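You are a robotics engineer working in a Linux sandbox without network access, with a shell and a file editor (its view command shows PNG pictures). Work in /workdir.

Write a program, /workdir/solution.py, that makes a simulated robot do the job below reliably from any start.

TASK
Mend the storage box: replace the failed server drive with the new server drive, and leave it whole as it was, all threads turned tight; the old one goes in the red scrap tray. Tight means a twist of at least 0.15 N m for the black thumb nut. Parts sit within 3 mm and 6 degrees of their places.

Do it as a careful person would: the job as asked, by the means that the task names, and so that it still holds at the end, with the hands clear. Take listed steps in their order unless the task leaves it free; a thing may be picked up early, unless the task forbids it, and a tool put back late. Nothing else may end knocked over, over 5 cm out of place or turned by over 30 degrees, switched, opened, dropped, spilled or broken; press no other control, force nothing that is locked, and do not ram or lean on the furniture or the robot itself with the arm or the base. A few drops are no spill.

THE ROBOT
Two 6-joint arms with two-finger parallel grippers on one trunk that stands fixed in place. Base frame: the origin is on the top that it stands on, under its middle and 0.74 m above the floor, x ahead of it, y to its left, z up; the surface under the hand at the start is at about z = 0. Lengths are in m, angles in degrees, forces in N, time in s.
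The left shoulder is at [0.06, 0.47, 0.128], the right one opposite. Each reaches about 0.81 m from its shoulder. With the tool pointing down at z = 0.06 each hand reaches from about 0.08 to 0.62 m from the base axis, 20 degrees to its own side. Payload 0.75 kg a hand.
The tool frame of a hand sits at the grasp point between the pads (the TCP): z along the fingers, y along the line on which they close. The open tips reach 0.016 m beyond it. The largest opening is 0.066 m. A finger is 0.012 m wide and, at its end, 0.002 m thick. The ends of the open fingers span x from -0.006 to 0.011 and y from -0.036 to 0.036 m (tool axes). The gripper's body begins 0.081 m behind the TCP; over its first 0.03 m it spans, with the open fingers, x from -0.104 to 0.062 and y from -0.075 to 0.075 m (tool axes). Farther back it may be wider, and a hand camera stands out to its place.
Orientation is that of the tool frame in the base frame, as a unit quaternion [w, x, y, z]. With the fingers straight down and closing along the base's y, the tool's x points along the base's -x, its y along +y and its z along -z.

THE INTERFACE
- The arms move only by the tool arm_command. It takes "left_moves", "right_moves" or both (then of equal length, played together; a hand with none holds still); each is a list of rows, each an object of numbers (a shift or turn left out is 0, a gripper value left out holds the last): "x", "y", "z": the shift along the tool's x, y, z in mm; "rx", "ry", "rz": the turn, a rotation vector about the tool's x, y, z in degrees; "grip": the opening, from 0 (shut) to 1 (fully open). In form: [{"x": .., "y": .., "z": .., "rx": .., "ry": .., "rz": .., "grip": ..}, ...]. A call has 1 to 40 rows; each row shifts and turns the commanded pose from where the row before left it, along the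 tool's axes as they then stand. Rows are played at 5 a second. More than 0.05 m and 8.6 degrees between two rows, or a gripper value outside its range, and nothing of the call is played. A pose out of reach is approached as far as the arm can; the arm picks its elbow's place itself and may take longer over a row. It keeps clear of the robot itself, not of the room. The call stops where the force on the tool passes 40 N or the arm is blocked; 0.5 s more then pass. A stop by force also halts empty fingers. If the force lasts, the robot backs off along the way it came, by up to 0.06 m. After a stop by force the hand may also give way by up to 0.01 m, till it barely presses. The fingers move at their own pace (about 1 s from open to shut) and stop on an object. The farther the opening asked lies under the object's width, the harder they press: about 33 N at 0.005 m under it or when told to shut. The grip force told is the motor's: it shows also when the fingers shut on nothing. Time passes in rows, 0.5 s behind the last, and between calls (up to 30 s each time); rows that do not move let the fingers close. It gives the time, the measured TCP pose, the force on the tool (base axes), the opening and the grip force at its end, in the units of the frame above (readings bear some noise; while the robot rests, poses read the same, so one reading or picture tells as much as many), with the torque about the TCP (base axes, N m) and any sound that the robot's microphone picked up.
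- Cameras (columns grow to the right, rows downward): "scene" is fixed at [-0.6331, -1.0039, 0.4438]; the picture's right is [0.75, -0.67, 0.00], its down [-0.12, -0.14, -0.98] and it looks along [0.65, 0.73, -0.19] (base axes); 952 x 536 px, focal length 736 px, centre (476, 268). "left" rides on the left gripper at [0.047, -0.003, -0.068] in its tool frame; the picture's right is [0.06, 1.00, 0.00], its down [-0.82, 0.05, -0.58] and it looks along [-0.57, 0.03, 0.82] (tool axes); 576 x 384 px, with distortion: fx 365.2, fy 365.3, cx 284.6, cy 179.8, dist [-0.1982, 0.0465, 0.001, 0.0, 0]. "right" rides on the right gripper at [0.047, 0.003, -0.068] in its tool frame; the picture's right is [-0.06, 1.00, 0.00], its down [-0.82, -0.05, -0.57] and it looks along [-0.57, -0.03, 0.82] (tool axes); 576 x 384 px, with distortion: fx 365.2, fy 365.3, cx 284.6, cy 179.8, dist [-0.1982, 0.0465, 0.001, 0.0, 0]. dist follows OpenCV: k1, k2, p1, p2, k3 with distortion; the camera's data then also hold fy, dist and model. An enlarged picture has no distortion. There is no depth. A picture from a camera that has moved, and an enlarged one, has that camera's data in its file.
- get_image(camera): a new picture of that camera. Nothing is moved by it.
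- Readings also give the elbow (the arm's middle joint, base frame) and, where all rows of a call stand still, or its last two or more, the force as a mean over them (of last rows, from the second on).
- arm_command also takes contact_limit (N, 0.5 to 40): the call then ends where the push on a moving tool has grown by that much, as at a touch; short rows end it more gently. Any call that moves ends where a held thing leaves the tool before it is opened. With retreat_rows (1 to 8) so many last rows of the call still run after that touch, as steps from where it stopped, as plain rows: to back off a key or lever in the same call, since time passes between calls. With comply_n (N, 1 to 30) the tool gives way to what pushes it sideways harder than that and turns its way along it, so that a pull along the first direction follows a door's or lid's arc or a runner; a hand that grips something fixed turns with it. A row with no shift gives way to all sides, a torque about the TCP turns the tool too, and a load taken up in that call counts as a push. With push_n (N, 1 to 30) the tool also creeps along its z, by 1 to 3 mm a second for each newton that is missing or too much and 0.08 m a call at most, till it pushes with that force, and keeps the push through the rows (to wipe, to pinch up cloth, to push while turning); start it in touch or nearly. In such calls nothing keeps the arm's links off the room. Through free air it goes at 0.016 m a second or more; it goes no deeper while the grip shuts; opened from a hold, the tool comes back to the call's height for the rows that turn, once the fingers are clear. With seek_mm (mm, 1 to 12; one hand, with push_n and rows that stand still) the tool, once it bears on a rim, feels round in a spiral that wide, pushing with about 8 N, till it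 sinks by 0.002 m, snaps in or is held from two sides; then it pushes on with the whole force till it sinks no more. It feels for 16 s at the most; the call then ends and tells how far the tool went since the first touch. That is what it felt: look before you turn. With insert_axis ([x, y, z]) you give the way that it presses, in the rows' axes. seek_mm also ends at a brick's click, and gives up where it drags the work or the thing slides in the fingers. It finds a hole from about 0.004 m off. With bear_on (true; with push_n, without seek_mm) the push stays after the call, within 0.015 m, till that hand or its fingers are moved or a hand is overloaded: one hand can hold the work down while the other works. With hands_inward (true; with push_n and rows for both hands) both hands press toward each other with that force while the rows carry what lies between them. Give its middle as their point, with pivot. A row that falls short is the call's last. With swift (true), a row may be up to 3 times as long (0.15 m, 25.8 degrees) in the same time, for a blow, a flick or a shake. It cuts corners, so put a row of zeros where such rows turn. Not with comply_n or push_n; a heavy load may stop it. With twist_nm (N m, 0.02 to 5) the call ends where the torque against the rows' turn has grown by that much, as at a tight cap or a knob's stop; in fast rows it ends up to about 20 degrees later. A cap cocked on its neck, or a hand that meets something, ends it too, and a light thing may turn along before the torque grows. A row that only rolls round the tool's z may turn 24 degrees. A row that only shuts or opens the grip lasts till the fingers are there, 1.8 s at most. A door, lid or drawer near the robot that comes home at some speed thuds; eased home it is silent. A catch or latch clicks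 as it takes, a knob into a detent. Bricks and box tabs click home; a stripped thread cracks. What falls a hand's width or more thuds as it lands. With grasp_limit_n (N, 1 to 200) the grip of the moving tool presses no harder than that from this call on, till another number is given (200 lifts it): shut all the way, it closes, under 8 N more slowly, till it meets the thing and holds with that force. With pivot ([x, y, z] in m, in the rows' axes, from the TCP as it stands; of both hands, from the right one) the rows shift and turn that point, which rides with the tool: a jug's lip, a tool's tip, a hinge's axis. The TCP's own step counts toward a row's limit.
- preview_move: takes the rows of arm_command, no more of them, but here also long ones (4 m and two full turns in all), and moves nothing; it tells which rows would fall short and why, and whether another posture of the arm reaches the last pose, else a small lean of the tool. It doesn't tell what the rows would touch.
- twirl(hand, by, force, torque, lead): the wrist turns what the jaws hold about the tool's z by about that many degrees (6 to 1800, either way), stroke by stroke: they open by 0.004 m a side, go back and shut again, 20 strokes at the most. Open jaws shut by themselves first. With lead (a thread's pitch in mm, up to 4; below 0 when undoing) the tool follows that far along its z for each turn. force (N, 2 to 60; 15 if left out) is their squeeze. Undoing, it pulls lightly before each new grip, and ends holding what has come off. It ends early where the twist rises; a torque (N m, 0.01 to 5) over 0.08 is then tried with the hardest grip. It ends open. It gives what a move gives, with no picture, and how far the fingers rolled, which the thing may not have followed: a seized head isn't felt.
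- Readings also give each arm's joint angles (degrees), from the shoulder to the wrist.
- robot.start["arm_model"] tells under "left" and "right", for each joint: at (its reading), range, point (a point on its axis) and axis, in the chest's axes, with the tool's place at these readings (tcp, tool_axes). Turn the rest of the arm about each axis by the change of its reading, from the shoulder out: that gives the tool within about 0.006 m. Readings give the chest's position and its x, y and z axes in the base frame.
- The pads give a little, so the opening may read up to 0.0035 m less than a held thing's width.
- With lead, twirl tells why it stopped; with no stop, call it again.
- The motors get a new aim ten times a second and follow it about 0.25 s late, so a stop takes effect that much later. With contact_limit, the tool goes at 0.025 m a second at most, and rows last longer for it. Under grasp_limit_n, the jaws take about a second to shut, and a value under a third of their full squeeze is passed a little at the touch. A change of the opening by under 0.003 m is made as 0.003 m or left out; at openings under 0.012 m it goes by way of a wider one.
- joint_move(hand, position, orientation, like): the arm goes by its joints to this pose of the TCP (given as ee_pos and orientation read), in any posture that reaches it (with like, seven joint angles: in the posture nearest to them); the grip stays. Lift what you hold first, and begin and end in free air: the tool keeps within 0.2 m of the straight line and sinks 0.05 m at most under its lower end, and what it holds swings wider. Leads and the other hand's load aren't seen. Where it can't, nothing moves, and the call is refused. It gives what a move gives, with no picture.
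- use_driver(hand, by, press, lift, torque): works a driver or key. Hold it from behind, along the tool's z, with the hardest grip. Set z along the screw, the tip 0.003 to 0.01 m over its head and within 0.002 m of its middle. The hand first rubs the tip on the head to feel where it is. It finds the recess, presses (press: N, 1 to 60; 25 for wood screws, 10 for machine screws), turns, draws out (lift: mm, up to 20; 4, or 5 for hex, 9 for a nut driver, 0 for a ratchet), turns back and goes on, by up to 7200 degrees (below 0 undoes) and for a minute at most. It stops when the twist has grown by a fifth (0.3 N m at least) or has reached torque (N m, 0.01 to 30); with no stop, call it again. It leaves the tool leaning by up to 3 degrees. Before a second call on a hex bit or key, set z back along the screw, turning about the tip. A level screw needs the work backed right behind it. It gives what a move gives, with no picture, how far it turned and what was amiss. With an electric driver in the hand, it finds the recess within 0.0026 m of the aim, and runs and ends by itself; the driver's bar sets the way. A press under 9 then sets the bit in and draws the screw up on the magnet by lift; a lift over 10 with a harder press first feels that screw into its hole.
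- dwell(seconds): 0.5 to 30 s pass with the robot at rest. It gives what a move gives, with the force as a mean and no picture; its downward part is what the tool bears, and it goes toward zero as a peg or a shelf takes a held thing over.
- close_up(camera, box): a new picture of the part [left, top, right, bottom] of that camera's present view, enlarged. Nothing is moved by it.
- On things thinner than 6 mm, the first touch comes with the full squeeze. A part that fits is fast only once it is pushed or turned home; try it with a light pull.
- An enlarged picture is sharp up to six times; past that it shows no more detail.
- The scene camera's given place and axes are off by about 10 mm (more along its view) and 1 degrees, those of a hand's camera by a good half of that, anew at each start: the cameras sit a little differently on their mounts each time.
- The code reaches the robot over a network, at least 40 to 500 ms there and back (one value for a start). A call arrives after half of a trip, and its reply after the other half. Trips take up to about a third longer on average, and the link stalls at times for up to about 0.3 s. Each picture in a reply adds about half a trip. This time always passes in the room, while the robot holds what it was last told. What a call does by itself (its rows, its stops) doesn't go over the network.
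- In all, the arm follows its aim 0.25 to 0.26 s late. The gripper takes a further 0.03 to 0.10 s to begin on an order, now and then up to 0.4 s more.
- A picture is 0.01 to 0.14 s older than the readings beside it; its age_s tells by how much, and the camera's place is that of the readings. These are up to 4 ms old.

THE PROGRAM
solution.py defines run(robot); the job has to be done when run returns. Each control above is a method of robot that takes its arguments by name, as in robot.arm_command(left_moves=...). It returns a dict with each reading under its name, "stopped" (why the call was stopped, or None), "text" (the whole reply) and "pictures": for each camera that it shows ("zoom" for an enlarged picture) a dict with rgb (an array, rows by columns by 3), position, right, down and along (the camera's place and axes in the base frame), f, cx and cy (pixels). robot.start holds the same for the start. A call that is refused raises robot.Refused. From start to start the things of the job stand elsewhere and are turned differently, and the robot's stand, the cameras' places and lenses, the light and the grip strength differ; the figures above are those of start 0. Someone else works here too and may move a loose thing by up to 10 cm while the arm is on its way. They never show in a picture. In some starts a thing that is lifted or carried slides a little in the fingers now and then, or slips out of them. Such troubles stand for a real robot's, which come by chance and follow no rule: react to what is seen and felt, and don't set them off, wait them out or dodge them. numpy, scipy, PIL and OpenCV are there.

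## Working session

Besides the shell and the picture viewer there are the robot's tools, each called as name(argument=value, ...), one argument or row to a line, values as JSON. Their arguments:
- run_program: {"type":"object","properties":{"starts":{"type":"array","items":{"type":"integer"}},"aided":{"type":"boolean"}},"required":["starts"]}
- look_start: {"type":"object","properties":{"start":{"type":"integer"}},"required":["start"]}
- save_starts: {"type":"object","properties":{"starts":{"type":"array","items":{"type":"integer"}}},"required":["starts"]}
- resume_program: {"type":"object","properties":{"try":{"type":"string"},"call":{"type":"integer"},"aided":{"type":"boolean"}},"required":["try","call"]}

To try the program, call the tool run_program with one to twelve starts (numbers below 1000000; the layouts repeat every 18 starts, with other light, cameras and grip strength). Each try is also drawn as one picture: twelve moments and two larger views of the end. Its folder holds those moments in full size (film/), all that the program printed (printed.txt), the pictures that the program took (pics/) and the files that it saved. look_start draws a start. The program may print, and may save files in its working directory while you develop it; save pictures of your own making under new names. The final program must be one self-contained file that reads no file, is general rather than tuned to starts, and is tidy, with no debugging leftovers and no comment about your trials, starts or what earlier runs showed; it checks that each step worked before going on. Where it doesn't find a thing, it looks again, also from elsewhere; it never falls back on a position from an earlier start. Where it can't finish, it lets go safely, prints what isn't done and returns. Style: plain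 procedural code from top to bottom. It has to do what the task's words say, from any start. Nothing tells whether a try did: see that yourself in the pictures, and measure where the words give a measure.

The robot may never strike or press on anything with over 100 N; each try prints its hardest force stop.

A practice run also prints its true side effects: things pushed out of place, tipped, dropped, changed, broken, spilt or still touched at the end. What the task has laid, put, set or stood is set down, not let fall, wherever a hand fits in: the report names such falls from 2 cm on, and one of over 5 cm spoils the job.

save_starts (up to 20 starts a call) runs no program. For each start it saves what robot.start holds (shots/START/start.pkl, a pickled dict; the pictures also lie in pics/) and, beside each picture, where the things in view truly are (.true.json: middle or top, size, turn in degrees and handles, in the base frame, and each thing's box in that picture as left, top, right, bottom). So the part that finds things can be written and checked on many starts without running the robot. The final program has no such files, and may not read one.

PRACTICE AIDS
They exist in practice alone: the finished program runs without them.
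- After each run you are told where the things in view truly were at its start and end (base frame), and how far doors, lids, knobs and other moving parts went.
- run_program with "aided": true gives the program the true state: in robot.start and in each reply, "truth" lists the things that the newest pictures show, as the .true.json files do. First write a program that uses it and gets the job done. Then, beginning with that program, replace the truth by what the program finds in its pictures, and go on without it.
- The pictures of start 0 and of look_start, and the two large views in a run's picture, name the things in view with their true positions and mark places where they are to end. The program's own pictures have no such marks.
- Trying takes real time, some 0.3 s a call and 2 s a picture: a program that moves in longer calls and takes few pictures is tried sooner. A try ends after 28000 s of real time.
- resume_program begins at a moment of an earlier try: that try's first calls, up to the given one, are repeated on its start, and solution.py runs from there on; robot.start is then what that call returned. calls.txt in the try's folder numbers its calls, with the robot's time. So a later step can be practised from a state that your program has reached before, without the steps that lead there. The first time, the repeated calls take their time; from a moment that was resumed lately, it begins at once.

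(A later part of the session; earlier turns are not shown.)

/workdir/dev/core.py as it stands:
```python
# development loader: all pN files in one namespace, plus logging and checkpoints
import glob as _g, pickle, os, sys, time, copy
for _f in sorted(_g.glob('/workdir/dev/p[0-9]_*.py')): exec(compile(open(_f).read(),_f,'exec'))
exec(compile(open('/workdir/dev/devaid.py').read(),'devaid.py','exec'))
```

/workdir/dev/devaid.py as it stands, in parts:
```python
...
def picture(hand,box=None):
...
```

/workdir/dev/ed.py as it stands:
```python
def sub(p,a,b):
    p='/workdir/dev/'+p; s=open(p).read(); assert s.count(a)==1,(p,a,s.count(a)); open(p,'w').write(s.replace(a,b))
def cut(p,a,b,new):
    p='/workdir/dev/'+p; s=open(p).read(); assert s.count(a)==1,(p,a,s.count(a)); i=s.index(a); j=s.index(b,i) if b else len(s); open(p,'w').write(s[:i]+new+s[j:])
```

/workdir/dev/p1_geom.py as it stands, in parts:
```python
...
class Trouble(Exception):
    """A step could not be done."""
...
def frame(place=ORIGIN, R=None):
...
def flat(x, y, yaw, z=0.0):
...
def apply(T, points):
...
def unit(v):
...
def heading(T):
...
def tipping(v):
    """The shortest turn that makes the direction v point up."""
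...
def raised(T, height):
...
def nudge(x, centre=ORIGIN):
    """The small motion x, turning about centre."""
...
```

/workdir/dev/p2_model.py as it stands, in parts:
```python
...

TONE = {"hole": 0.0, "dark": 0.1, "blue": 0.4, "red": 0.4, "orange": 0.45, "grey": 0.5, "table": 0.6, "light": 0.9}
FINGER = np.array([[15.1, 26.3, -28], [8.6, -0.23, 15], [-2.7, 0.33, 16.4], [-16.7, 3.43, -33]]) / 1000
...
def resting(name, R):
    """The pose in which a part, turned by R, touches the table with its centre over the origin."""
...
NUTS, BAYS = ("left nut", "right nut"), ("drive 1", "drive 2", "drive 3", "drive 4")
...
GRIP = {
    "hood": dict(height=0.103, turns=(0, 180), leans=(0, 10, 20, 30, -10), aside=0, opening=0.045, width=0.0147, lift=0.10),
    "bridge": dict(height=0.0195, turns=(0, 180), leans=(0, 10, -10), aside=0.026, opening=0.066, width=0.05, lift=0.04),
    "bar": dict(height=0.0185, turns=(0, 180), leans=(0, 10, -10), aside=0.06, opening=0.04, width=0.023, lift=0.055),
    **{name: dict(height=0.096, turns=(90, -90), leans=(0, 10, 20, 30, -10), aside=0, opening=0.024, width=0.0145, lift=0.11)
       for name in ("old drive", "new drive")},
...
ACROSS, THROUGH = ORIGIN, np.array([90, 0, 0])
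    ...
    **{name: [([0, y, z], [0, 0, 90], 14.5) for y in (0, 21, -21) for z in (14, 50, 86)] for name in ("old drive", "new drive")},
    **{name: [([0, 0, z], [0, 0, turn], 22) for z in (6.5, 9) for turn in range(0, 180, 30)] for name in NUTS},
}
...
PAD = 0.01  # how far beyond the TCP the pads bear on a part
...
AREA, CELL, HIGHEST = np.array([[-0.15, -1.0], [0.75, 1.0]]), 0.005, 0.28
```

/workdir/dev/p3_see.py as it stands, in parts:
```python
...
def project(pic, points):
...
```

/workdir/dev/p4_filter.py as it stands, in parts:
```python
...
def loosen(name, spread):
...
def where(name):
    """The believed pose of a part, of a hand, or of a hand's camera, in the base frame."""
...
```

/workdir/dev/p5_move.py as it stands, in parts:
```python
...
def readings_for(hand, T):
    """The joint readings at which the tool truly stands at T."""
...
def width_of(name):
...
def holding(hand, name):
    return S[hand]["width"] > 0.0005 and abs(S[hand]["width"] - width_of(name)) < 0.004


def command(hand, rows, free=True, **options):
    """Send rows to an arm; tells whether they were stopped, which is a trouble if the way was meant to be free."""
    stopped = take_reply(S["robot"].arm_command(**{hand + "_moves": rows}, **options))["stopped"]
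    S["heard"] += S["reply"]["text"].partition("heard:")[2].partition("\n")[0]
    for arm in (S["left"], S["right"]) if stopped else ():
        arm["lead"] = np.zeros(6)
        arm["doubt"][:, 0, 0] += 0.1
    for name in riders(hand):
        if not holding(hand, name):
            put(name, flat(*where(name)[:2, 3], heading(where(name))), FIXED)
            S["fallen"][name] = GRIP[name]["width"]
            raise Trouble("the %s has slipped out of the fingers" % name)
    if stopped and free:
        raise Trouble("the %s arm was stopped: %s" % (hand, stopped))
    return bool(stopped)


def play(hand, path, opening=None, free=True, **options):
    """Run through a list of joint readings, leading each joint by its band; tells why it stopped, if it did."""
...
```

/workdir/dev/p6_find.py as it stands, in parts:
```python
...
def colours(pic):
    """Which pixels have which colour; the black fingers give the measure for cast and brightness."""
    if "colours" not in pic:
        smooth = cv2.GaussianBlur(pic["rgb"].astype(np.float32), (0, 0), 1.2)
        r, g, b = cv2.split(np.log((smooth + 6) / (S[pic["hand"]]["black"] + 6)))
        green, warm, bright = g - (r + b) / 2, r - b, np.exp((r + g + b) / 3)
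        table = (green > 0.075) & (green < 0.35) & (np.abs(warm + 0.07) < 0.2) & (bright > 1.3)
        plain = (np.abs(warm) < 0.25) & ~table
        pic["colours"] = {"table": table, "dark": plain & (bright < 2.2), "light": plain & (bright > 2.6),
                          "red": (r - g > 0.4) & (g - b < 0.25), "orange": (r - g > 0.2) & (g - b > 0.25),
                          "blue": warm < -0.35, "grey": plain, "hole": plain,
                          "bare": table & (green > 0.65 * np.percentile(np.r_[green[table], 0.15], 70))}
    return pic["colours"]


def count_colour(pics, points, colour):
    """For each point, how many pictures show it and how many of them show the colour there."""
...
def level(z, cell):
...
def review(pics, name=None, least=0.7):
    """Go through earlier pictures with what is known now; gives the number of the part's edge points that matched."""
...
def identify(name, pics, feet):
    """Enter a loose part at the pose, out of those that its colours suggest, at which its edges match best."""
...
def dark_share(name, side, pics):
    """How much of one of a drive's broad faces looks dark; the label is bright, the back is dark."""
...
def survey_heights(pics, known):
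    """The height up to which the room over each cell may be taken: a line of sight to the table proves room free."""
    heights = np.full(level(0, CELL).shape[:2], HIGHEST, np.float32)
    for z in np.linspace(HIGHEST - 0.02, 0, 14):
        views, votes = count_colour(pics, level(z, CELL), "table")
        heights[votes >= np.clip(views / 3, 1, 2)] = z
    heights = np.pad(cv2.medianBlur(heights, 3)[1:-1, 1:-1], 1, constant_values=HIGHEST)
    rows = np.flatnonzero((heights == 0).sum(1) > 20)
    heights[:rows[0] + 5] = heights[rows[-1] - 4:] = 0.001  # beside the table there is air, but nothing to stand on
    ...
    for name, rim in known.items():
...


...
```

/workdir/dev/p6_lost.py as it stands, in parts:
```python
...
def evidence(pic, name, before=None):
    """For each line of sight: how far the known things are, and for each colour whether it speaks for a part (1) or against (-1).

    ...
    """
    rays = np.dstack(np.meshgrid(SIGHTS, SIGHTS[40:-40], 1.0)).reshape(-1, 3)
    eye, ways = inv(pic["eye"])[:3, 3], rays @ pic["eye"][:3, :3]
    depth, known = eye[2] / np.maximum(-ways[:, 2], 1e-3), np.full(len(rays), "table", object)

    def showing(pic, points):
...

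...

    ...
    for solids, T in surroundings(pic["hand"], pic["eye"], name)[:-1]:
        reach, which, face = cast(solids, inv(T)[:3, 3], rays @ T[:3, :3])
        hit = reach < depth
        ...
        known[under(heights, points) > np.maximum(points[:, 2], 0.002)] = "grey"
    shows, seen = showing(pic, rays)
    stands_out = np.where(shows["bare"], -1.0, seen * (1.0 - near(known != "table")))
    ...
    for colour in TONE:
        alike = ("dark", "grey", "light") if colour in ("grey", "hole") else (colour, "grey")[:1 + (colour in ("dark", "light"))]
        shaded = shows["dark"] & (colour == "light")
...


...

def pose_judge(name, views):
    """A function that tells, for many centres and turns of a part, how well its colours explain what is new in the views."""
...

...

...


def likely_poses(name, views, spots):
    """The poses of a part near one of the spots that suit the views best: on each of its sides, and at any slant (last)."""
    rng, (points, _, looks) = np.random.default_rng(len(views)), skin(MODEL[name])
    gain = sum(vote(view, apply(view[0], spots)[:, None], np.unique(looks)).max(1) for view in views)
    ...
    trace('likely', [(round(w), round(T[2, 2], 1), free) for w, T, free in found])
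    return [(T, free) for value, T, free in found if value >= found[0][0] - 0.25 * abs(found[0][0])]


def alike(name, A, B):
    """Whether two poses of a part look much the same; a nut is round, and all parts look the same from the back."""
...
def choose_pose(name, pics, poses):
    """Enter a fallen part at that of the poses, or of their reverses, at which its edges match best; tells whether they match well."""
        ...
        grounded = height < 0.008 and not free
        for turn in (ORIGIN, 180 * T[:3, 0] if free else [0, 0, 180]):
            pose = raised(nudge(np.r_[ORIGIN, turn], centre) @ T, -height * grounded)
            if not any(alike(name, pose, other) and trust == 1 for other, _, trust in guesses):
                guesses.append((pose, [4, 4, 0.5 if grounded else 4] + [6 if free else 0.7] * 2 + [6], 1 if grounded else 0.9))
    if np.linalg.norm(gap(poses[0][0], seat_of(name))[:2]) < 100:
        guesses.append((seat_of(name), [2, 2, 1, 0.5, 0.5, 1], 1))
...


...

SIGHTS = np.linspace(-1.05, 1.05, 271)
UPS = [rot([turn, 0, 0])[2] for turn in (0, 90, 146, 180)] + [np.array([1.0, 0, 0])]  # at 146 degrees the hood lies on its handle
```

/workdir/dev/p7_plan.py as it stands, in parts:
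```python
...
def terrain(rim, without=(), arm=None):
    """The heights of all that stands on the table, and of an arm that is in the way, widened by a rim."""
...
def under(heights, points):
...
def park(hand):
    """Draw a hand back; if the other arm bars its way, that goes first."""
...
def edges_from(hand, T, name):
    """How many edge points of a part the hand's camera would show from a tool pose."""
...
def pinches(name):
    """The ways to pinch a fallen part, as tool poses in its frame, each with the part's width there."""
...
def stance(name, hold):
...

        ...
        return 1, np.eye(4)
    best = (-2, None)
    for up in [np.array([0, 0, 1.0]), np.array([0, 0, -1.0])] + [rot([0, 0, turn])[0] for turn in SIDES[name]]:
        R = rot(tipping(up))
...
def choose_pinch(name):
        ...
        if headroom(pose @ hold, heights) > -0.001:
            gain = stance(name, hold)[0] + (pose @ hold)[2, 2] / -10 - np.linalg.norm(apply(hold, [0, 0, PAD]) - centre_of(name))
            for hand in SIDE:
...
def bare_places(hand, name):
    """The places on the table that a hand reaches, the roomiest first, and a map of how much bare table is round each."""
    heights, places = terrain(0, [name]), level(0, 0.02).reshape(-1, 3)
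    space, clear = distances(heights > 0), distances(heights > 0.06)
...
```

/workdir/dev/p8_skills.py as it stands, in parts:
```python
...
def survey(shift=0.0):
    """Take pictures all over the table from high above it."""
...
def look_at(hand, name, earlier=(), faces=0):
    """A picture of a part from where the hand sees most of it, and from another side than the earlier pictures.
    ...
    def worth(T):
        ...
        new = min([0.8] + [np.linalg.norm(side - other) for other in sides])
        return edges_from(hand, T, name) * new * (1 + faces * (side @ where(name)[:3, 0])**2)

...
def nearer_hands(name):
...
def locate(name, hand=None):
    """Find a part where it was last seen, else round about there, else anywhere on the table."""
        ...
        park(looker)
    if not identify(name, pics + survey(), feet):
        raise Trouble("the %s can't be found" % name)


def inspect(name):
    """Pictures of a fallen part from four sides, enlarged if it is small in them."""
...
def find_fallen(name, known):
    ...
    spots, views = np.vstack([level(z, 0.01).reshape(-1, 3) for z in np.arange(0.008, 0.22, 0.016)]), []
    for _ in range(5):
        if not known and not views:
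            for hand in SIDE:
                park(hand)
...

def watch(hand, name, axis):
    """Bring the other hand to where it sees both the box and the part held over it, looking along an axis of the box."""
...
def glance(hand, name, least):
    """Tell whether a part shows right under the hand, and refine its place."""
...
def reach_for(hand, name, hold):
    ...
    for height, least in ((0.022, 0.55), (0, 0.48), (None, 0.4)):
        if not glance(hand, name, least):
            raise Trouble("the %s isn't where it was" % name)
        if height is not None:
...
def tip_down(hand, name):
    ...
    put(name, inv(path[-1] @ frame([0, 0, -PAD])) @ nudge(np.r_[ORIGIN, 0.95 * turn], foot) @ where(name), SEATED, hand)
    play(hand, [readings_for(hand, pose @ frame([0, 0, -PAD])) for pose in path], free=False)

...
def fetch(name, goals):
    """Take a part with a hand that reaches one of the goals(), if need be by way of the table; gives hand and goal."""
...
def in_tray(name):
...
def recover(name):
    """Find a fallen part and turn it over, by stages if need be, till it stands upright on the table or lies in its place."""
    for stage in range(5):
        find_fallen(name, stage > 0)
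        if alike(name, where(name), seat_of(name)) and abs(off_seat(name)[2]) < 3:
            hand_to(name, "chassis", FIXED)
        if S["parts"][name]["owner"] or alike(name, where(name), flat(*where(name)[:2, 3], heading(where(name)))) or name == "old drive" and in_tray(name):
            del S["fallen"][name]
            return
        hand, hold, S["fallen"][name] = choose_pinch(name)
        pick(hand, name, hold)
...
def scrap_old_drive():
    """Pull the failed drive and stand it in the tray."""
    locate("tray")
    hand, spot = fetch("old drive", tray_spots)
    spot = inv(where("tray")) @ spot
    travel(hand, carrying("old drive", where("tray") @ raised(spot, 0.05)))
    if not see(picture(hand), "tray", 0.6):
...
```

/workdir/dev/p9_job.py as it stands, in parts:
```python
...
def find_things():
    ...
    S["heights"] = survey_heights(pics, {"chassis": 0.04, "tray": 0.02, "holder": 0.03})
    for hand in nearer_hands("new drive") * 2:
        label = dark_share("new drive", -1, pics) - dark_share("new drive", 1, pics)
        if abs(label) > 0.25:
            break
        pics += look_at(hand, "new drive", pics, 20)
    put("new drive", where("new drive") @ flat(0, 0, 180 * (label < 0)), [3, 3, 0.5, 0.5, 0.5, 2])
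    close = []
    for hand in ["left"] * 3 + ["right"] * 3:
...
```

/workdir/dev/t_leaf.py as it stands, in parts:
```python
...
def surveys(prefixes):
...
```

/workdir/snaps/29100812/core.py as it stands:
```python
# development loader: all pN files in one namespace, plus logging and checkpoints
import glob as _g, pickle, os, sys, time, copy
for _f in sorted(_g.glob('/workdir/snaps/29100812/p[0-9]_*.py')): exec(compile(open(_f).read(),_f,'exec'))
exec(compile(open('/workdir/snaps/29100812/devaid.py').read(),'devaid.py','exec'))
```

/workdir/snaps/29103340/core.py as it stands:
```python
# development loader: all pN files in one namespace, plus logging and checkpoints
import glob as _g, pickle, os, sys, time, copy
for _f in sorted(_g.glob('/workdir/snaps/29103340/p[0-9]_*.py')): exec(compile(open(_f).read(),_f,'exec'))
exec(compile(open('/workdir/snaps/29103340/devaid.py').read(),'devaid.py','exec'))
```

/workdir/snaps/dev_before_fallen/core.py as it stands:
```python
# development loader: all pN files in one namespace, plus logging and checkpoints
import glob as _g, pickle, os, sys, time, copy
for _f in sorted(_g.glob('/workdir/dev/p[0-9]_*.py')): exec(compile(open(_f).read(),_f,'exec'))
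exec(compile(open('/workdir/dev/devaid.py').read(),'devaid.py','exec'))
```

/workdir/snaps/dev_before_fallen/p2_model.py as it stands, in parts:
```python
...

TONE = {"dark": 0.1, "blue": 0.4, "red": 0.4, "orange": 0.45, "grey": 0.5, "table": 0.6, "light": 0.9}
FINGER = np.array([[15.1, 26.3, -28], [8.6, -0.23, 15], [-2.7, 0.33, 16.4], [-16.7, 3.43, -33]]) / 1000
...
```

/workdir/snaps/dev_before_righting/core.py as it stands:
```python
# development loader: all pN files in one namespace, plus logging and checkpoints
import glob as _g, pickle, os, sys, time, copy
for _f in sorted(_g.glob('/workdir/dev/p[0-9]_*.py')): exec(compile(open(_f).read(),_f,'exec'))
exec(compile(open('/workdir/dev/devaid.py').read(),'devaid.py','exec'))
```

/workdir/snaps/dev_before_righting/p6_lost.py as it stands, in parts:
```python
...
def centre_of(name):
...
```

```bash
cd /workdir/dev; export OMP_NUM_THREADS=1 OPENBLAS_NUM_THREADS=1; cat > x1.py <<'E'
from t_leaf import *
known={"chassis": 0.04, "tray": 0.02, "holder": 0.03}
np.set_printoptions(linewidth=250)
for run,pics,leaf in surveys(['044_start72','045_start66','045_start82']):
    for p in pics: p['colours']=dict(colours(p),table=colours(p)['bare'])
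    m=survey_heights(pics,known); T=flat(*leaf['centre'][:2],leaf['yaw']); print(run)
    for y in np.arange(-0.11,0.12,0.015):
        print('%4.0f'%(y*1000),' '.join('%2.0f'%(100*h) for h in under(m,apply(T,[[x,y,0] for x in np.arange(-0.24,0.245,0.015)]))))
E
python3 x1.py
```

```text
044_start72
-110  0  0  0  0  0  0  0  0  0  0  0  0  0  0  0  0  0  0  0  0  0  0  0  0  0  0  0  0  0  0  0  0  0
 -95  0  0  0  0  0  0  0  0  0  0  0  0  0  0  0  0  0  0  0  0  0  0  0  0  0  0  0  0  0  0  0  0  0
 -80  0  0  0  6  8 10 12 14 16 18 20 22 24 26 28 28 26 14 14 24 22 20 18 16 18 16 14 12  8  6  4  0  0
 -65  0  0  0  8 12 14 16 20 20 22 22 24 26 28 28 28 28 26 26 26 24 24 24 24 20 18 16 14 12  8  6  0  0
 -50  0  0 10 12 14 18 20 24 26 28 28 28 28 28 28 28 28 28 28 28 26 26 24 24 22 20 20 16 14 12  8  0  0
 -35  0  0 12 14 18 20 22 24 28 28 28 28 28 28 28 28 28 28 28 28 28 28 24 24 22 20 20 18 16 14 10  0  0
 -20  0  0 14 16 20 22 24 28 28 28 28 28 28 28 28 28 28 28 28 28 28 28 28 28 24 22 22 20 18 16 14  0  0
  -5  0  0 18 20 24 26 28 28 28 28 28 28 28 28 28 28 28 28 28 28 28 28 28 28 28 28 28 28 20 18 16  0  0
  10  0  0  0 22 24 28 28 28 28 28 28 28 28 28 28 28 28 28 28 28 28 28 28 28 28 28 28 28 28 28 20  0  0
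  25  0  0  0 24 28 28 28 28 28 28 28 28 28 28 28 28 28 28 28 28 28 28 28 28 28 28 28 28 28 28 28  4  0
  40  0  0  0 10 28 28 28 28 28 28 28 28 28 28 28 28 28 28 28 28 28 28 28 28 28 28 28 28 28 28 28  8  0
  55  0  0  6  6  8 12 12 28 28 28 28 28 28 28 28 28 28 28 28 28 28 28 28 28 28 28 28 28 28 28 28  6  0
  70  0  0  4  4  4  8  8  8 10 28 28 28 28 28 28 28 28 28 28 28 28 28 28 28 28 28 28 28 28 28 28  8  0
  85  0  0  2  4  4  4  4  4  4  8 28 28 28 28 28 28 28 28 28 28 28 28 28 28 28 28 28 28 28 28 28 12  0
 100  0  0  0  2  2  2  2  2  2  2  4  6  8 28 28 28 28 28 28 28 28 28 28 28 28 28 28 28 28 28 28 28  0
 115  0  0  0  0  0  0  0  0  0  0  0  2  2  4  6 28 28 28 28 28 28 28 28 28 28 28 28 28 28 28 28 28  0
045_start66
-110  0  0  0  0  0  0  0  0  0  0  0  0  0  0  0  0  0  0  0  0  0  0  0  0  0  0  0  0  0  0  0  0  0
 -95  0  0  0  0  0  0  0  0  0  0  0  0  0  0  0  0  0  0  0  0  0  0  0  0  0  0  0  0  0  0  0  0  0
 -80  0  0  6  8 12 16 20 22 20 28 28 28 28 28 28 28 28 28 28 26 24 22 20 18 18 16 14 12  8  6  2  0  0
 -65  0  0  8 12 16 20 22 20 22 28 28 28 28 28 28 28 28 28 28 28 26 24 22 20 18 16 14 12 12  8  2  0  0
 -50  0  0 10 14 18 20 20 28 28 28 28 28 28 28 28 28 28 28 28 28 28 28 28 24 22 20 18 14 14 10  6  0  0
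 -35  0  0 14 16 18 20 28 28 28 28 28 28 28 28 28 28 28 28 28 28 28 28 28 28 28 22 20 16 16 12  6  0  0
 -20  0  0 18 18 28 28 28 28 28 28 28 28 28 28 28 28 28 28 28 28 28 28 28 28 28 28 28 28 18 16 10  0  0
  -5  0  0 28 28 28 28 28 28 28 28 28 28 28 28 28 28 28 28 28 28 28 28 28 28 28 28 28 28 28 28 12  0  0
  10  0  0 10 28 28 28 28 28 28 28 28 28 28 28 28 28 28 28 28 28 28 28 28 28 28 28 28 28 28 28 12  0  0
  25  0  0  6 16 28 28 28 28 28 28 28 28 28 28 28 28 28 28 28 28 28 28 28 28 28 28 28 28 28 28 10  2  0
  40  0  0  6  6  8 28 28 28 28 28 28 28 28 28 28 28 28 28 28 28 28 28 28 28 28 28 28 28 28 28 10  2  0
  55  0  0  4  4  4  8  8 28 28 28 28 28 28 28 28 28 28 28 28 28 28 28 28 28 28 28 28 28 28 28  6  6  0
  70  0  0  4  4  4  4  4  8  8 28 28 28 28 28 28 28 28 28 28 28 28 28 28 28 28 28 28 28 28 28  6  4  0
  85  0  0  2  2  2  2  2  2  4  6 28 28 28 28 28 28 28 28 28 28 28 28 28 28 28 28 28 28 28 28 28  4  0
 100  0  0  2  0  0  2  0  2  0  0  4  6 28 28 28 28 28 28 28 28 28 28 28 28 28 28 28 28 28 28 28  8  0
 115  0  0  0  0  0  0  0  0  0  0  0  2  6 28 28 28 28 28 28 28 28 28 28 28 28 28 28 28 28 28 28  8  0
045_start82
-110  0  0  0  0  0  0  0  0  0  0  0  0  0  0  0  0  0  0  0  0  0  0  0  0  0  0  0  0  0  0  0  0  0
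 -95  0  0  0  2  2  2  2  0  2  2  0  2  2  2  2  2  2  2  2  0  2  2  2  0  2  2  0  2  2  2  2  2  0
 -80  0  0  4  4  6  4  4  4 18 10 12 12 10 10  6  6 12 10 10  8 10  8  8  8  8  8  6  6  4  4  6  4  2
 -65  0  0  6  8  8  8  8  8 20 22 22 22 20 20 20 18 14 16 16 14 16 16 14 12 12 10 10 10 12  8 10 28 28
 -50  0  0  0 10 10 10 10 20 22 22 24 26 28 28 28 24 20 18 20 22 16 14 14 12 12 18 10 14 14 12 10  8  8
 -35  0  0 12 12 12 14 20 22 24 26 28 28 28 28 28 28 26 18 18 16 14 14 12 12 28 28 28 28 28 14 12 10  8
 -20  0  0 14 16 16 24 26 28 28 28 22 28 28 28 20 28 28 28 18 16 16 28 28 28 28 28 28 28 28 28 28 28 28
  -5  0  0 18 18 22 26 28 28 26 22 28 28 28 20 20 20 28 28 28 28 28 28 28 28 28 28 28 28 28 28 28 28 28
  10  0  0 20 22 24 28 22 22 24 28 28 28 24 22 22 28 28 28 28 28 28 28 28 28 28 28 28 28 28 28 28 28 28
  25  0  0 18 16 26 28 26 24 28 28 28 28 28 28 28 28 28 28 28 28 28 28 28 28 28 28 28 28 28 28 28 28 28
  40  0  0 10 16 28 28 28 26 28 28 28 28 28 28 28 28 28 28 28 28 28 28 28 28 28 28 28 28 28 28 28  6  6
  55  0  0  8  8 28 28 28 28 28 28 28 28 28 28 28 28 28 28 28 28 28 28 28 28 28 12 10 10 28  8  8 28  6
  70  0  0  6  6  6  6 26 26 26 26 28 28 28 28 28 26 20 28 18 16 16 14 28 28 28 12 10 10 10  8  8 28  6
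  85  0  0  2  4  4  4  4 16 14 26 26 24 22 22 20 18 18 16 16 14 14 14 14 28 28 28 12 10  8  8  8  6  6
 100  0  0  0  0  2  0  0  2  0  0  2  0  0 20 20  0  2 16  0  2 14  0  0 12 28 28 12 10  8  8  8  6  6
 115  0  0  0  0  0  0  0  0  0  0  0  0  0  0  0  0  0  0  0  0  0  0  0  0 12 12 10  8  8  8  6  6  4
```

```bash
cd /workdir/dev; export OMP_NUM_THREADS=1 OPENBLAS_NUM_THREADS=1; cp -r /workdir/dev /workdir/snaps/dev_1230 ; cat > /tmp/e1.py <<'E'
from ed import *
sub('p6_find.py','''        views, votes = count_colour(pics, level(z, CELL), "table")
        heights[votes >= np.clip(views / 3, 1, 2)] = z
''','''        views, votes = count_colour(pics, level(z, CELL), "bare")
        heights[votes >= np.clip(views / 3, 1, 2)] = z
    heights[heights > 0.17] = HIGHEST  # the top of something tall and thin comes out too low
''')
sub('p6_find.py','"grey": plain, "hole": plain,','"grey": plain,')
sub('p2_model.py','TONE = {"hole": 0.0, "dark"','TONE = {"dark"')
sub('p2_model.py','''for turn in range(0, 180, 30)] for name in NUTS},''','''for turn in range(0, 180, 30)] + [([0, 0, 7.5], THROUGH, 14)]
       for name in NUTS},''')
sub('p6_lost.py','if colour in ("grey", "hole") else','if colour == "grey" else')
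sub('p6_lost.py','''def pose_judge(name, views):''','''def played_down(view, place, radius):
    """The view with less weight on what it shows round a place."""
    eye, depth, maps = view
    aside = np.linalg.norm(np.cross(unit(RAYS), apply(eye, place)), axis=1)
    return eye, depth, np.where((aside < radius) & (maps > 0), 0.2 * maps, maps)


def pose_judge(name, views):''')
sub('p6_lost.py','''    rays = np.dstack(np.meshgrid(SIGHTS, SIGHTS[40:-40], 1.0)).reshape(-1, 3)
    eye, ways = inv(pic["eye"])[:3, 3], rays @ pic["eye"][:3, :3]
    depth, known = eye[2] / np.maximum(-ways[:, 2], 1e-3), np.full(len(rays), "table", object)
''','''    eye, ways = inv(pic["eye"])[:3, 3], RAYS @ pic["eye"][:3, :3]
    depth, known = eye[2] / np.maximum(-ways[:, 2], 1e-3), np.full(len(RAYS), "table", object)
''')
sub('p6_lost.py','inv(T)[:3, 3], rays @ T[:3, :3])','inv(T)[:3, 3], RAYS @ T[:3, :3])')
sub('p6_lost.py','showing(pic, rays)','showing(pic, RAYS)')
sub('p6_lost.py','''SIGHTS = np.linspace(-1.05, 1.05, 271)
''','''SIGHTS = np.linspace(-1.05, 1.05, 271)
RAYS = np.dstack(np.meshgrid(SIGHTS, SIGHTS[40:-40], 1.0)).reshape(-1, 3)
''')
sub('p6_lost.py','''        for turn in (ORIGIN, 180 * T[:3, 0] if free else [0, 0, 180]):
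            pose = raised(nudge(np.r_[ORIGIN, turn], centre) @ T, -height * grounded)
            if not any(alike(name, pose, other) and trust == 1 for other, _, trust in guesses):
                guesses.append((pose, [4, 4, 0.5 if grounded else 4] + [6 if free else 0.7] * 2 + [6], 1 if grounded else 0.9))
''','''        spread = [4, 4, 0.5 if grounded else 4] + [6 if free else 0.7] * 2 + [6]
        for turn, trust in ((ORIGIN, 1), (180 * T[:3, 0] if free else [0, 0, 180], 0.97)):
            pose = raised(nudge(np.r_[ORIGIN, turn], centre) @ T, -height * grounded)
            if not any(alike(name, pose, other) and weight > 0.95 for other, _, weight in guesses):
                guesses.append((pose, spread, trust * (1 if grounded else 0.9)))
''')
sub('p7_plan.py','''    best = (-2, None)
    for up in [np.array''','''    best = (-2, resting(name, rot(tipping(-hold[:3, 2]))))
    for up in [np.array''')
sub('p7_plan.py','''(pose @ hold)[2, 2] / -10 - np.linalg.norm(''','''(pose @ hold)[2, 2] / -10 - 3 * np.linalg.norm(''')
sub('p5_move.py','''abs(S[hand]["width"] - width_of(name)) < 0.004''','''abs(S[hand]["width"] - width_of(name)) < (0.007 if name in S["fallen"] else 0.004)''')
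sub('p8_skills.py','''        if not glance(hand, name, least):
            raise''','''        if not glance(hand, name, least) and name not in S["fallen"]:
            raise''')
sub('p8_skills.py','''    play(hand, [readings_for(hand, pose @ frame([0, 0, -PAD])) for pose in path], free=False)''','''    play(hand, [readings_for(hand, pose @ frame([0, 0, -PAD])) for pose in path], free=False, contact_limit=15)''')
sub('p8_skills.py','''    if not identify(name, pics + survey(), feet):
        raise Trouble("the %s can't be found" % name)
''','''    if not identify(name, pics + survey(), feet):
        if name in GRIP:
            S["fallen"][name] = GRIP[name]["width"]
        raise Trouble("the %s can't be found" % name)
''')
sub('p8_skills.py','''    locate("tray")
    hand, spot = fetch(''','''    locate("tray")
    if in_tray("old drive"):
        return
    hand, spot = fetch(''')
sub('p9_job.py','''    for hand in nearer_hands("new drive") * 2:
        label = dark_share("new drive", -1, pics) - dark_share("new drive", 1, pics)
        if abs(label) > 0.25:
            break
        pics += look_at(hand, "new drive", pics, 20)
    put("new drive", where("new drive") @ flat(0, 0, 180 * (label < 0)), [3, 3, 0.5, 0.5, 0.5, 2])
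''','''    find_label(pics)
''')
sub('p8_skills.py','''def inspect(name):''','''def find_label(pics):
    """Tell which of the new drive's broad faces bears the label."""
    for hand in nearer_hands("new drive") * 2:
        label = dark_share("new drive", -1, pics) - dark_share("new drive", 1, pics)
        if abs(label) > 0.25:
            break
        pics = pics + look_at(hand, "new drive", pics, 20)
    put("new drive", where("new drive") @ flat(0, 0, 180 * (label < 0)), [3, 3, 0.5, 0.5, 0.5, 2])


def inspect(name):''')
E
PYTHONPATH=/workdir/dev python3 /tmp/e1.py; grep -h "likely" ../runs/052*/trace.txt | head -3; python3 t_case.py 052 nut -v -a 2>&1 | grep -v guess | cut -c1-150 | head -90
```

```text
   likely [101 101 101 100 100  99  99  98  98  98  98  97]
   likely [20 19 19 19 18 18 18 18 16 15 15 15]
   likely [77 76 76 75 68 68 67 66 66 65 63 63]
    likely [(0, np.float64(1.0), False), (0, np.float64(0.0), False), (0, np.float64(-0.8), False), (0, np.float64(-1.0), False), (0, np.float64(0.0),
052_81:122 left nut NO absent tilt 0/0 [ 96.6202 -72.0171  -0.5   ] agree [30 30 30 30] 3s
    likely [(59, np.float64(-0.2), True), (54, np.float64(0.0), False), (54, np.float64(0.0), False), (50, np.float64(1.0), False), (48, np.float64(-1
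052_81:130 left nut NO absent tilt 146/90 [  13.3534 -173.8256    1.8722] agree [1 1 0 0] 7s
    likely [(0, np.float64(0.0), False), (0, np.float64(-0.8), False), (0, np.float64(0.0), False), (0, np.float64(0.2), True), (0, np.float64(1.0), F
052_81:138 left nut NO absent tilt 146/0 [-230.3425  798.5197    4.8722] agree [30  1 30 30] 4s
    likely [(0, np.float64(1.0), False), (0, np.float64(0.0), False), (0, np.float64(-0.8), False), (0, np.float64(-1.0), False), (0, np.float64(0.0),
052_81:146 left nut NO absent tilt 90/0 [ 49.4122 -52.3215  47.9976] agree [37  5 47 36] 5s
    likely [(100, np.float64(0.5), True), (95, np.float64(-0.8), False), (94, np.float64(-1.0), False), (93, np.float64(1.0), False), (86, np.float64(
052_82:086 right nut ok  tilt 0/0 [ 1.367   0.8362 -0.433 ] agree [98 96 95 82] 7s
    likely [(18, np.float64(-0.0), True), (17, np.float64(0.0), False), (17, np.float64(0.0), False), (16, np.float64(-0.8), False), (16, np.float64(1
052_82:094 right nut NO absent tilt 0/0 [-140.0053  -58.6966  150.6304] agree [30 30 30 30] 5s
    likely [(0, np.float64(1.0), False), (0, np.float64(0.0), False), (0, np.float64(-0.8), False), (0, np.float64(-1.0), False), (0, np.float64(0.0),
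052_82:102 right nut NO absent tilt 180/0 [-113.1428    9.8915   -0.4627] agree [30 30 30 30] 2s
    likely [(0, np.float64(1.0), False), (0, np.float64(0.0), False), (0, np.float64(-0.8), False), (0, np.float64(-1.0), False), (0, np.float64(0.0),
052_82:110 right nut NO absent tilt 146/0 [-83.8489 108.8219 149.3318] agree [30 30 30 30] 3s
    likely [(0, np.float64(1.0), False), (0, np.float64(0.0), False), (0, np.float64(-0.8), False), (0, np.float64(-1.0), False), (0, np.float64(0.0),
052_82:118 right nut NO absent tilt 0/0 [-247.7977 -232.8844   -0.5   ] agree [30 33 30  0] 4s
    likely [(113, np.float64(-0.9), True), (111, np.float64(1.0), False), (110, np.float64(-0.8), False), (109, np.float64(-1.0), False), (101, np.flo
052_82:150 right nut ok  tilt 0/0 [ 1.0925  0.88   -0.5193] agree [92 96 94 96] 7s
    likely [(111, np.float64(0.0), False), (110, np.float64(0.0), False), (110, np.float64(-0.0), True), (86, np.float64(-0.8), False), (83, np.float6
052_82:213 left nut ok  tilt 90/90 [2.3492 0.3172 0.6909] agree [82 90 82 82] 6s
    likely [(101, np.float64(0.0), False), (100, np.float64(0.0), False), (90, np.float64(-0.0), True), (77, np.float64(-0.8), False), (74, np.float64
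052_82:245 left nut ok  tilt 90/90 [1.8865 0.1928 0.7713] agree [72 79 95 72] 6s
    likely [(34, np.float64(-0.6), True), (34, np.float64(-0.8), False), (34, np.float64(0.0), False), (33, np.float64(0.0), False), (31, np.float64(-
052_82:310 right nut NO absent tilt 146/None None agree [ 9  8  7 11] 9s
    likely [(101, np.float64(1.0), False), (100, np.float64(0.0), False), (100, np.float64(-0.6), True), (100, np.float64(-1.0), False), (99, np.float
052_82:318 right nut ok  tilt 0/0 [ 1.1877  1.0507 -0.1813] agree [97 99 98 94] 9s
    likely [(14, np.float64(-0.1), True), (12, np.float64(0.0), False), (12, np.float64(0.0), False), (12, np.float64(-1.0), False), (11, np.float64(1
052_82:355 right nut NO absent tilt 90/None None agree [13  7 14 16] 6s
    likely [(6, np.float64(0.0), False), (5, np.float64(0.0), False), (0, np.float64(1.0), False), (0, np.float64(-0.8), False), (0, np.float64(-1.0),
052_82:363 right nut NO absent tilt 90/None None agree [0 0 6 4] 4s
    likely [(0, np.float64(1.0), False), (0, np.float64(0.0), False), (0, np.float64(-0.8), False), (0, np.float64(-1.0), False), (0, np.float64(0.0),
052_82:371 right nut NO absent tilt 0/None None agree [30 30 30 30] 5s
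    likely [(0, np.float64(1.0), False), (0, np.float64(0.0), False), (0, np.float64(-0.8), False), (0, np.float64(-1.0), False), (0, np.float64(0.0),
052_82:379 right nut NO absent tilt 180/90 [-45.6956 -87.0833  -3.4627] agree [30 30 30 30] 4s
    likely [(0, np.float64(1.0), False), (0, np.float64(0.0), False), (0, np.float64(-0.8), False), (0, np.float64(-1.0), False), (0, np.float64(0.0),
052_82:387 right nut NO absent tilt 90/90 [ -76.0614 -218.7487    0.9   ] agree [30 30 30 30] 3s
    likely [(23, np.float64(0.3), True), (20, np.float64(-0.8), False), (20, np.float64(-1.0), False), (20, np.float64(1.0), False), (20, np.float64(0
052_82:419 right nut NO absent tilt 146/90 [172.6924 531.7411   1.8722] agree [ 7  8 12 17] 8s
    likely [(0, np.float64(1.0), False), (0, np.float64(0.0), False), (0, np.float64(-0.8), False), (0, np.float64(-1.0), False), (0, np.float64(0.0),
052_82:427 right nut NO absent tilt 76/None None agree [ 30 100  54  30] 3s
    likely [(10, np.float64(0.0), False), (9, np.float64(-0.1), True), (8, np.float64(0.0), False), (5, np.float64(-1.0), False), (4, np.float64(1.0),
052_82:435 right nut NO absent tilt 0/None None agree [30 30 30 30] 5s
    likely [(0, np.float64(1.0), False), (0, np.float64(0.0), False), (0, np.float64(-0.8), False), (0, np.float64(-1.0), False), (0, np.float64(0.0),
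052_82:443 right nut NO absent tilt 0/None None agree [30 30 30 30] 3s
    likely [(0, np.float64(1.0), False), (0, np.float64(0.0), False), (0, np.float64(-0.8), False), (0, np.float64(-1.0), False), (0, np.float64(0.0),
052_82:451 right nut NO absent tilt 0/90 [-439.9212 -191.3756   52.1643] agree [21 30 30  2] 8s
    likely [(121, np.float64(-1.0), False), (121, np.float64(1.0), False), (118, np.float64(1.0), True), (116, np.float64(-0.8), False), (113, np.floa
052_83:123 left nut ok  tilt 0/0 [-3.4143  0.3095 -0.1896] agree [94 93 96 99] 8s
    likely [(25, np.float64(-0.0), True), (23, np.float64(0.0), False), (22, np.float64(0.0), False), (21, np.float64(1.0), False), (19, np.float64(-0
052_83:160 right nut NO absent tilt 0/None None agree [30 30 30 30] 8s
    likely [(-17, np.float64(-0.2), True), (-62, np.float64(0.0), False), (-62, np.float64(0.0), False), (-96, np.float64(-1.0), False), (-98, np.floa
052_83:168 right nut NO absent tilt 100/None None agree [0 0 0 0] 3s
    likely [(0, np.float64(1.0), False), (0, np.float64(0.0), False), (0, np.float64(-0.8), False), (0, np.float64(-1.0), False), (0, np.float64(0.0),
052_83:176 right nut NO absent tilt 146/None None agree [30 30 30 30] 3s
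    likely [(0, np.float64(1.0), False), (0, np.float64(0.0), False), (0, np.float64(-0.8), False), (0, np.float64(-1.0), False), (0, np.float64(0.0),
052_83:184 right nut NO absent tilt 0/None None agree [30 30 30 30] 2s
    likely [(0, np.float64(1.0), False), (0, np.float64(0.0), False), (0, np.float64(-0.8), False), (0, np.float64(-1.0), False), (0, np.float64(0.0),
052_83:192 right nut NO absent tilt 0/None None agree [2 0 8 0] 8s
    likely [(20, np.float64(-0.2), True), (18, np.float64(0.0), False), (16, np.float64(1.0), False), (16, np.float64(-1.0), False), (15, np.float64(0
052_83:224 right nut NO absent tilt 0/None None agree [30 30 30 30] 8s
    likely [(0, np.float64(-0.6), True), (-8, np.float64(0.0), False), (-9, np.float64(-1.0), False), (-11, np.float64(0.0), False), (-37, np.float64(
052_83:232 right nut NO absent tilt 129/None None agree [ 0  0 30  0] 3s
    likely [(0, np.float64(1.0), False), (0, np.float64(0.0), False), (0, np.float64(-0.8), False), (0, np.float64(-1.0), False), (0, np.float64(0.0),
052_83:240 right nut NO absent tilt 0/None None agree [30 30 30 30] 2s
    likely [(0, np.float64(1.0), False), (0, np.float64(0.0), False), (0, np.float64(-0.8), False), (0, np.float64(-1.0), False), (0, np.float64(0.0),
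052_83:248 right nut NO absent tilt 43/None None agree [64 59 15 51] 6s
    likely [(0, np.float64(1.0), False), (0, np.float64(0.0), False), (0, np.float64(-0.8), False), (0, np.float64(-1.0), False), (0, np.float64(0.0),
052_83:256 right nut NO absent tilt 146/0 [-241.2553 1075.2289    4.8722] agree [0 9 0 8] 9s
    likely [(107, np.float64(0.0), False), (106, np.float64(0.0), False), (105, np.float64(0.2), True), (89, np.float64(-1.0), False), (89, np.float64
052_85:121 left nut ok  tilt 89/90 [ 3.1371 -4.0019  0.9488] agree [91 93 77 81] 8s
    likely [(104, np.float64(1.0), True), (103, np.float64(-1.0), False), (103, np.float64(1.0), False), (98, np.float64(0.0), False), (97, np.float64
052_85:134 left nut ok  tilt 0/0 [ 1.3268 -3.3575 -0.1973] agree [87 90 82 97] 8s
    likely [(0, np.float64(1.0), False), (0, np.float64(0.0), False), (0, np.float64(-0.8), False), (0, np.float64(-1.0), False), (0, np.float64(0.0),
052_85:172 right nut NO absent tilt 0/0 [-249.0235 -424.797   150.5969] agree [30 30 30 27] 5s
    likely [(0, np.float64(-0.8), True), (-35, np.float64(0.0), False), (-54, np.float64(0.0), False), (-58, np.float64(-1.0), False), (-80, np.float6
052_85:180 right nut NO absent tilt 144/0 [-457.5305 -619.5411    6.5974] agree [30  0  0  0] 3s
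    likely [(12, np.float64(1.0), False), (0, np.float64(0.0), False), (0, np.float64(-0.8), False), (0, np.float64(-1.0), False), (0, np.float64(0.0)
052_85:188 right nut NO absent tilt 0/90 [-93.6521 288.6855  -3.5   ] agree [30 30 30  0] 2s
    likely [(0, np.float64(1.0), False), (0, np.float64(0.0), False), (0, np.float64(-0.8), False), (0, np.float64(-1.0), False), (0, np.float64(0.0),
052_85:196 right nut NO absent tilt 180/0 [-216.1434 -633.6148   -0.4627] agree [30 30 30 30] 3s
    likely [(0, np.float64(1.0), False), (0, np.float64(0.0), False), (0, np.float64(-0.8), False), (0, np.float64(-1.0), False), (0, np.float64(0.0),
052_85:204 right nut NO absent tilt 39/None None agree [30 30 30 30] 5s
    likely [(23, np.float64(-0.9), True), (23, np.float64(-0.8), False), (8, np.float64(0.0), False), (8, np.float64(1.0), False), (8, np.float64(-1.0
052_85:236 right nut NO absent tilt 156/0 [-138.0553 -374.9436   30.6048] agree [ 0  0 30  0] 4s
    likely [(0, np.float64(1.0), False), (0, np.float64(0.0), False), (0, np.float64(-0.8), False), (0, np.float64(-1.0), False), (0, np.float64(0.0),
052_85:244 right nut NO absent tilt 0/90 [-217.1458  464.9402   92.9218] agree [30 30 30 30] 5s
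    likely [(0, np.float64(-0.5), True), (-18, np.float64(1.0), False), (-20, np.float64(0.0), False), (-26, np.float64(0.0), False), (-41, np.float64
052_85:252 right nut NO absent tilt 123/90 [-322.3798  304.1691   46.9126] agree [ 0  9  0 30] 3s
```

```bash
cd /workdir/dev; export OMP_NUM_THREADS=1 OPENBLAS_NUM_THREADS=1; cat > /tmp/e1.py <<'E'
from ed import *
cut('p8_skills.py','def inspect(name):','def watch(hand','''def inspect(name):
    """Pictures of a fallen part from four sides, as they are and, if it is small in them, enlarged."""
    pics, close, place = [], [], apply(where(name), centre_of(name))
    for hand in np.repeat(nearer_hands(name), 4):
        for pic in look_at(hand, name, pics) if len(pics) < 4 else ():
            middle = np.clip(project(pic, apply(pic["eye"], place)), 60, np.array(pic["rgb"].shape[1::-1]) - 60)
            pics.append(pic)
            close.append(picture(hand, np.r_[middle - 60, middle + 60]) if name in NUTS else pic)
    return pics, close


def changes_on_table(name):
    """Look all over the table again, for what may be the part and wasn't there at first."""
    for hand in SIDE:
        park(hand)
    loosen("chassis", [3, 3, 0, 0, 0, 2])
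    pics = survey()
    review(pics, "chassis")
    return [evidence(pic, name, before) for pic, before in zip(pics, S["survey"])]


def find_fallen(name):
    """Find a fallen part in whatever pose: where it was let go, else round about there, else anywhere on the table."""
    spots, views = np.vstack([level(z, 0.01).reshape(-1, 3) for z in np.arange(0.008, 0.22, 0.016)]), []
    for attempt in range(8):
        place, (pics, close) = apply(where(name), centre_of(name)), inspect(name)
        away = np.linalg.norm((spots - place)[:, :2], axis=1)
        poses = likely_poses(name, [evidence(pic, name) for pic in close] + views * (name not in NUTS), spots[away < 0.05])
        if poses and choose_pose(name, close, poses):
            if np.linalg.norm(apply(where(name), centre_of(name)) - place) < 0.06:
                return
            continue
        views += [evidence(pic, name) for pic in pics] + (changes_on_table(name) if attempt == 1 else [])
        views = [played_down(view, place, 0.04 * bool(attempt)) for view in views]
        for pose, _ in likely_poses(name, views, spots[away < (2 if attempt else 0.25)])[:1]:
            put(name, pose, FIXED)
    raise Trouble("the fallen %s can't be found" % name)


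''')
sub('p8_skills.py','''    for stage in range(5):
        find_fallen(name, stage > 0)
''','''    for _ in range(5):
        find_fallen(name)
''')
sub('p8_skills.py','''            del S["fallen"][name]
            return
''','''            del S["fallen"][name]
            return find_label([]) if name == "new drive" and not S["parts"][name]["owner"] else None
''')
sub('p8_skills.py','return edges_from(hand, T, name) * new *','return (1 + edges_from(hand, T, name)) * new *')
sub('p6_lost.py','''    rng, (points, _, looks) = np.random''','''    if not views or not len(spots):
        return []
    rng, (points, _, looks) = np.random''')
sub('p6_lost.py','if value >= found[0][0] - 0.25 * abs(found[0][0])]','if value > max(0.75 * found[0][0], 2)]')
sub('p5_move.py','''            put(name, flat(*where(name)[:2, 3], heading(where(name))), FIXED)
''','''            T = where(name)
            put(name, flat(*T[:2, 3], heading(T), under(terrain(0, [name], None), T[None, :3, 3])[0]), FIXED)
''')
sub('p5_move.py','terrain(0, [name], None)','terrain(0, [name])')
E
PYTHONPATH=/workdir/dev python3 /tmp/e1.py; python3 -c "
from core import *
for n in ('left nut','bridge'): print(n,len(pinches(n)))
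"; ./snap.sh
```

```text
left nut 488
bridge 388
/workdir/snaps/29120954
```

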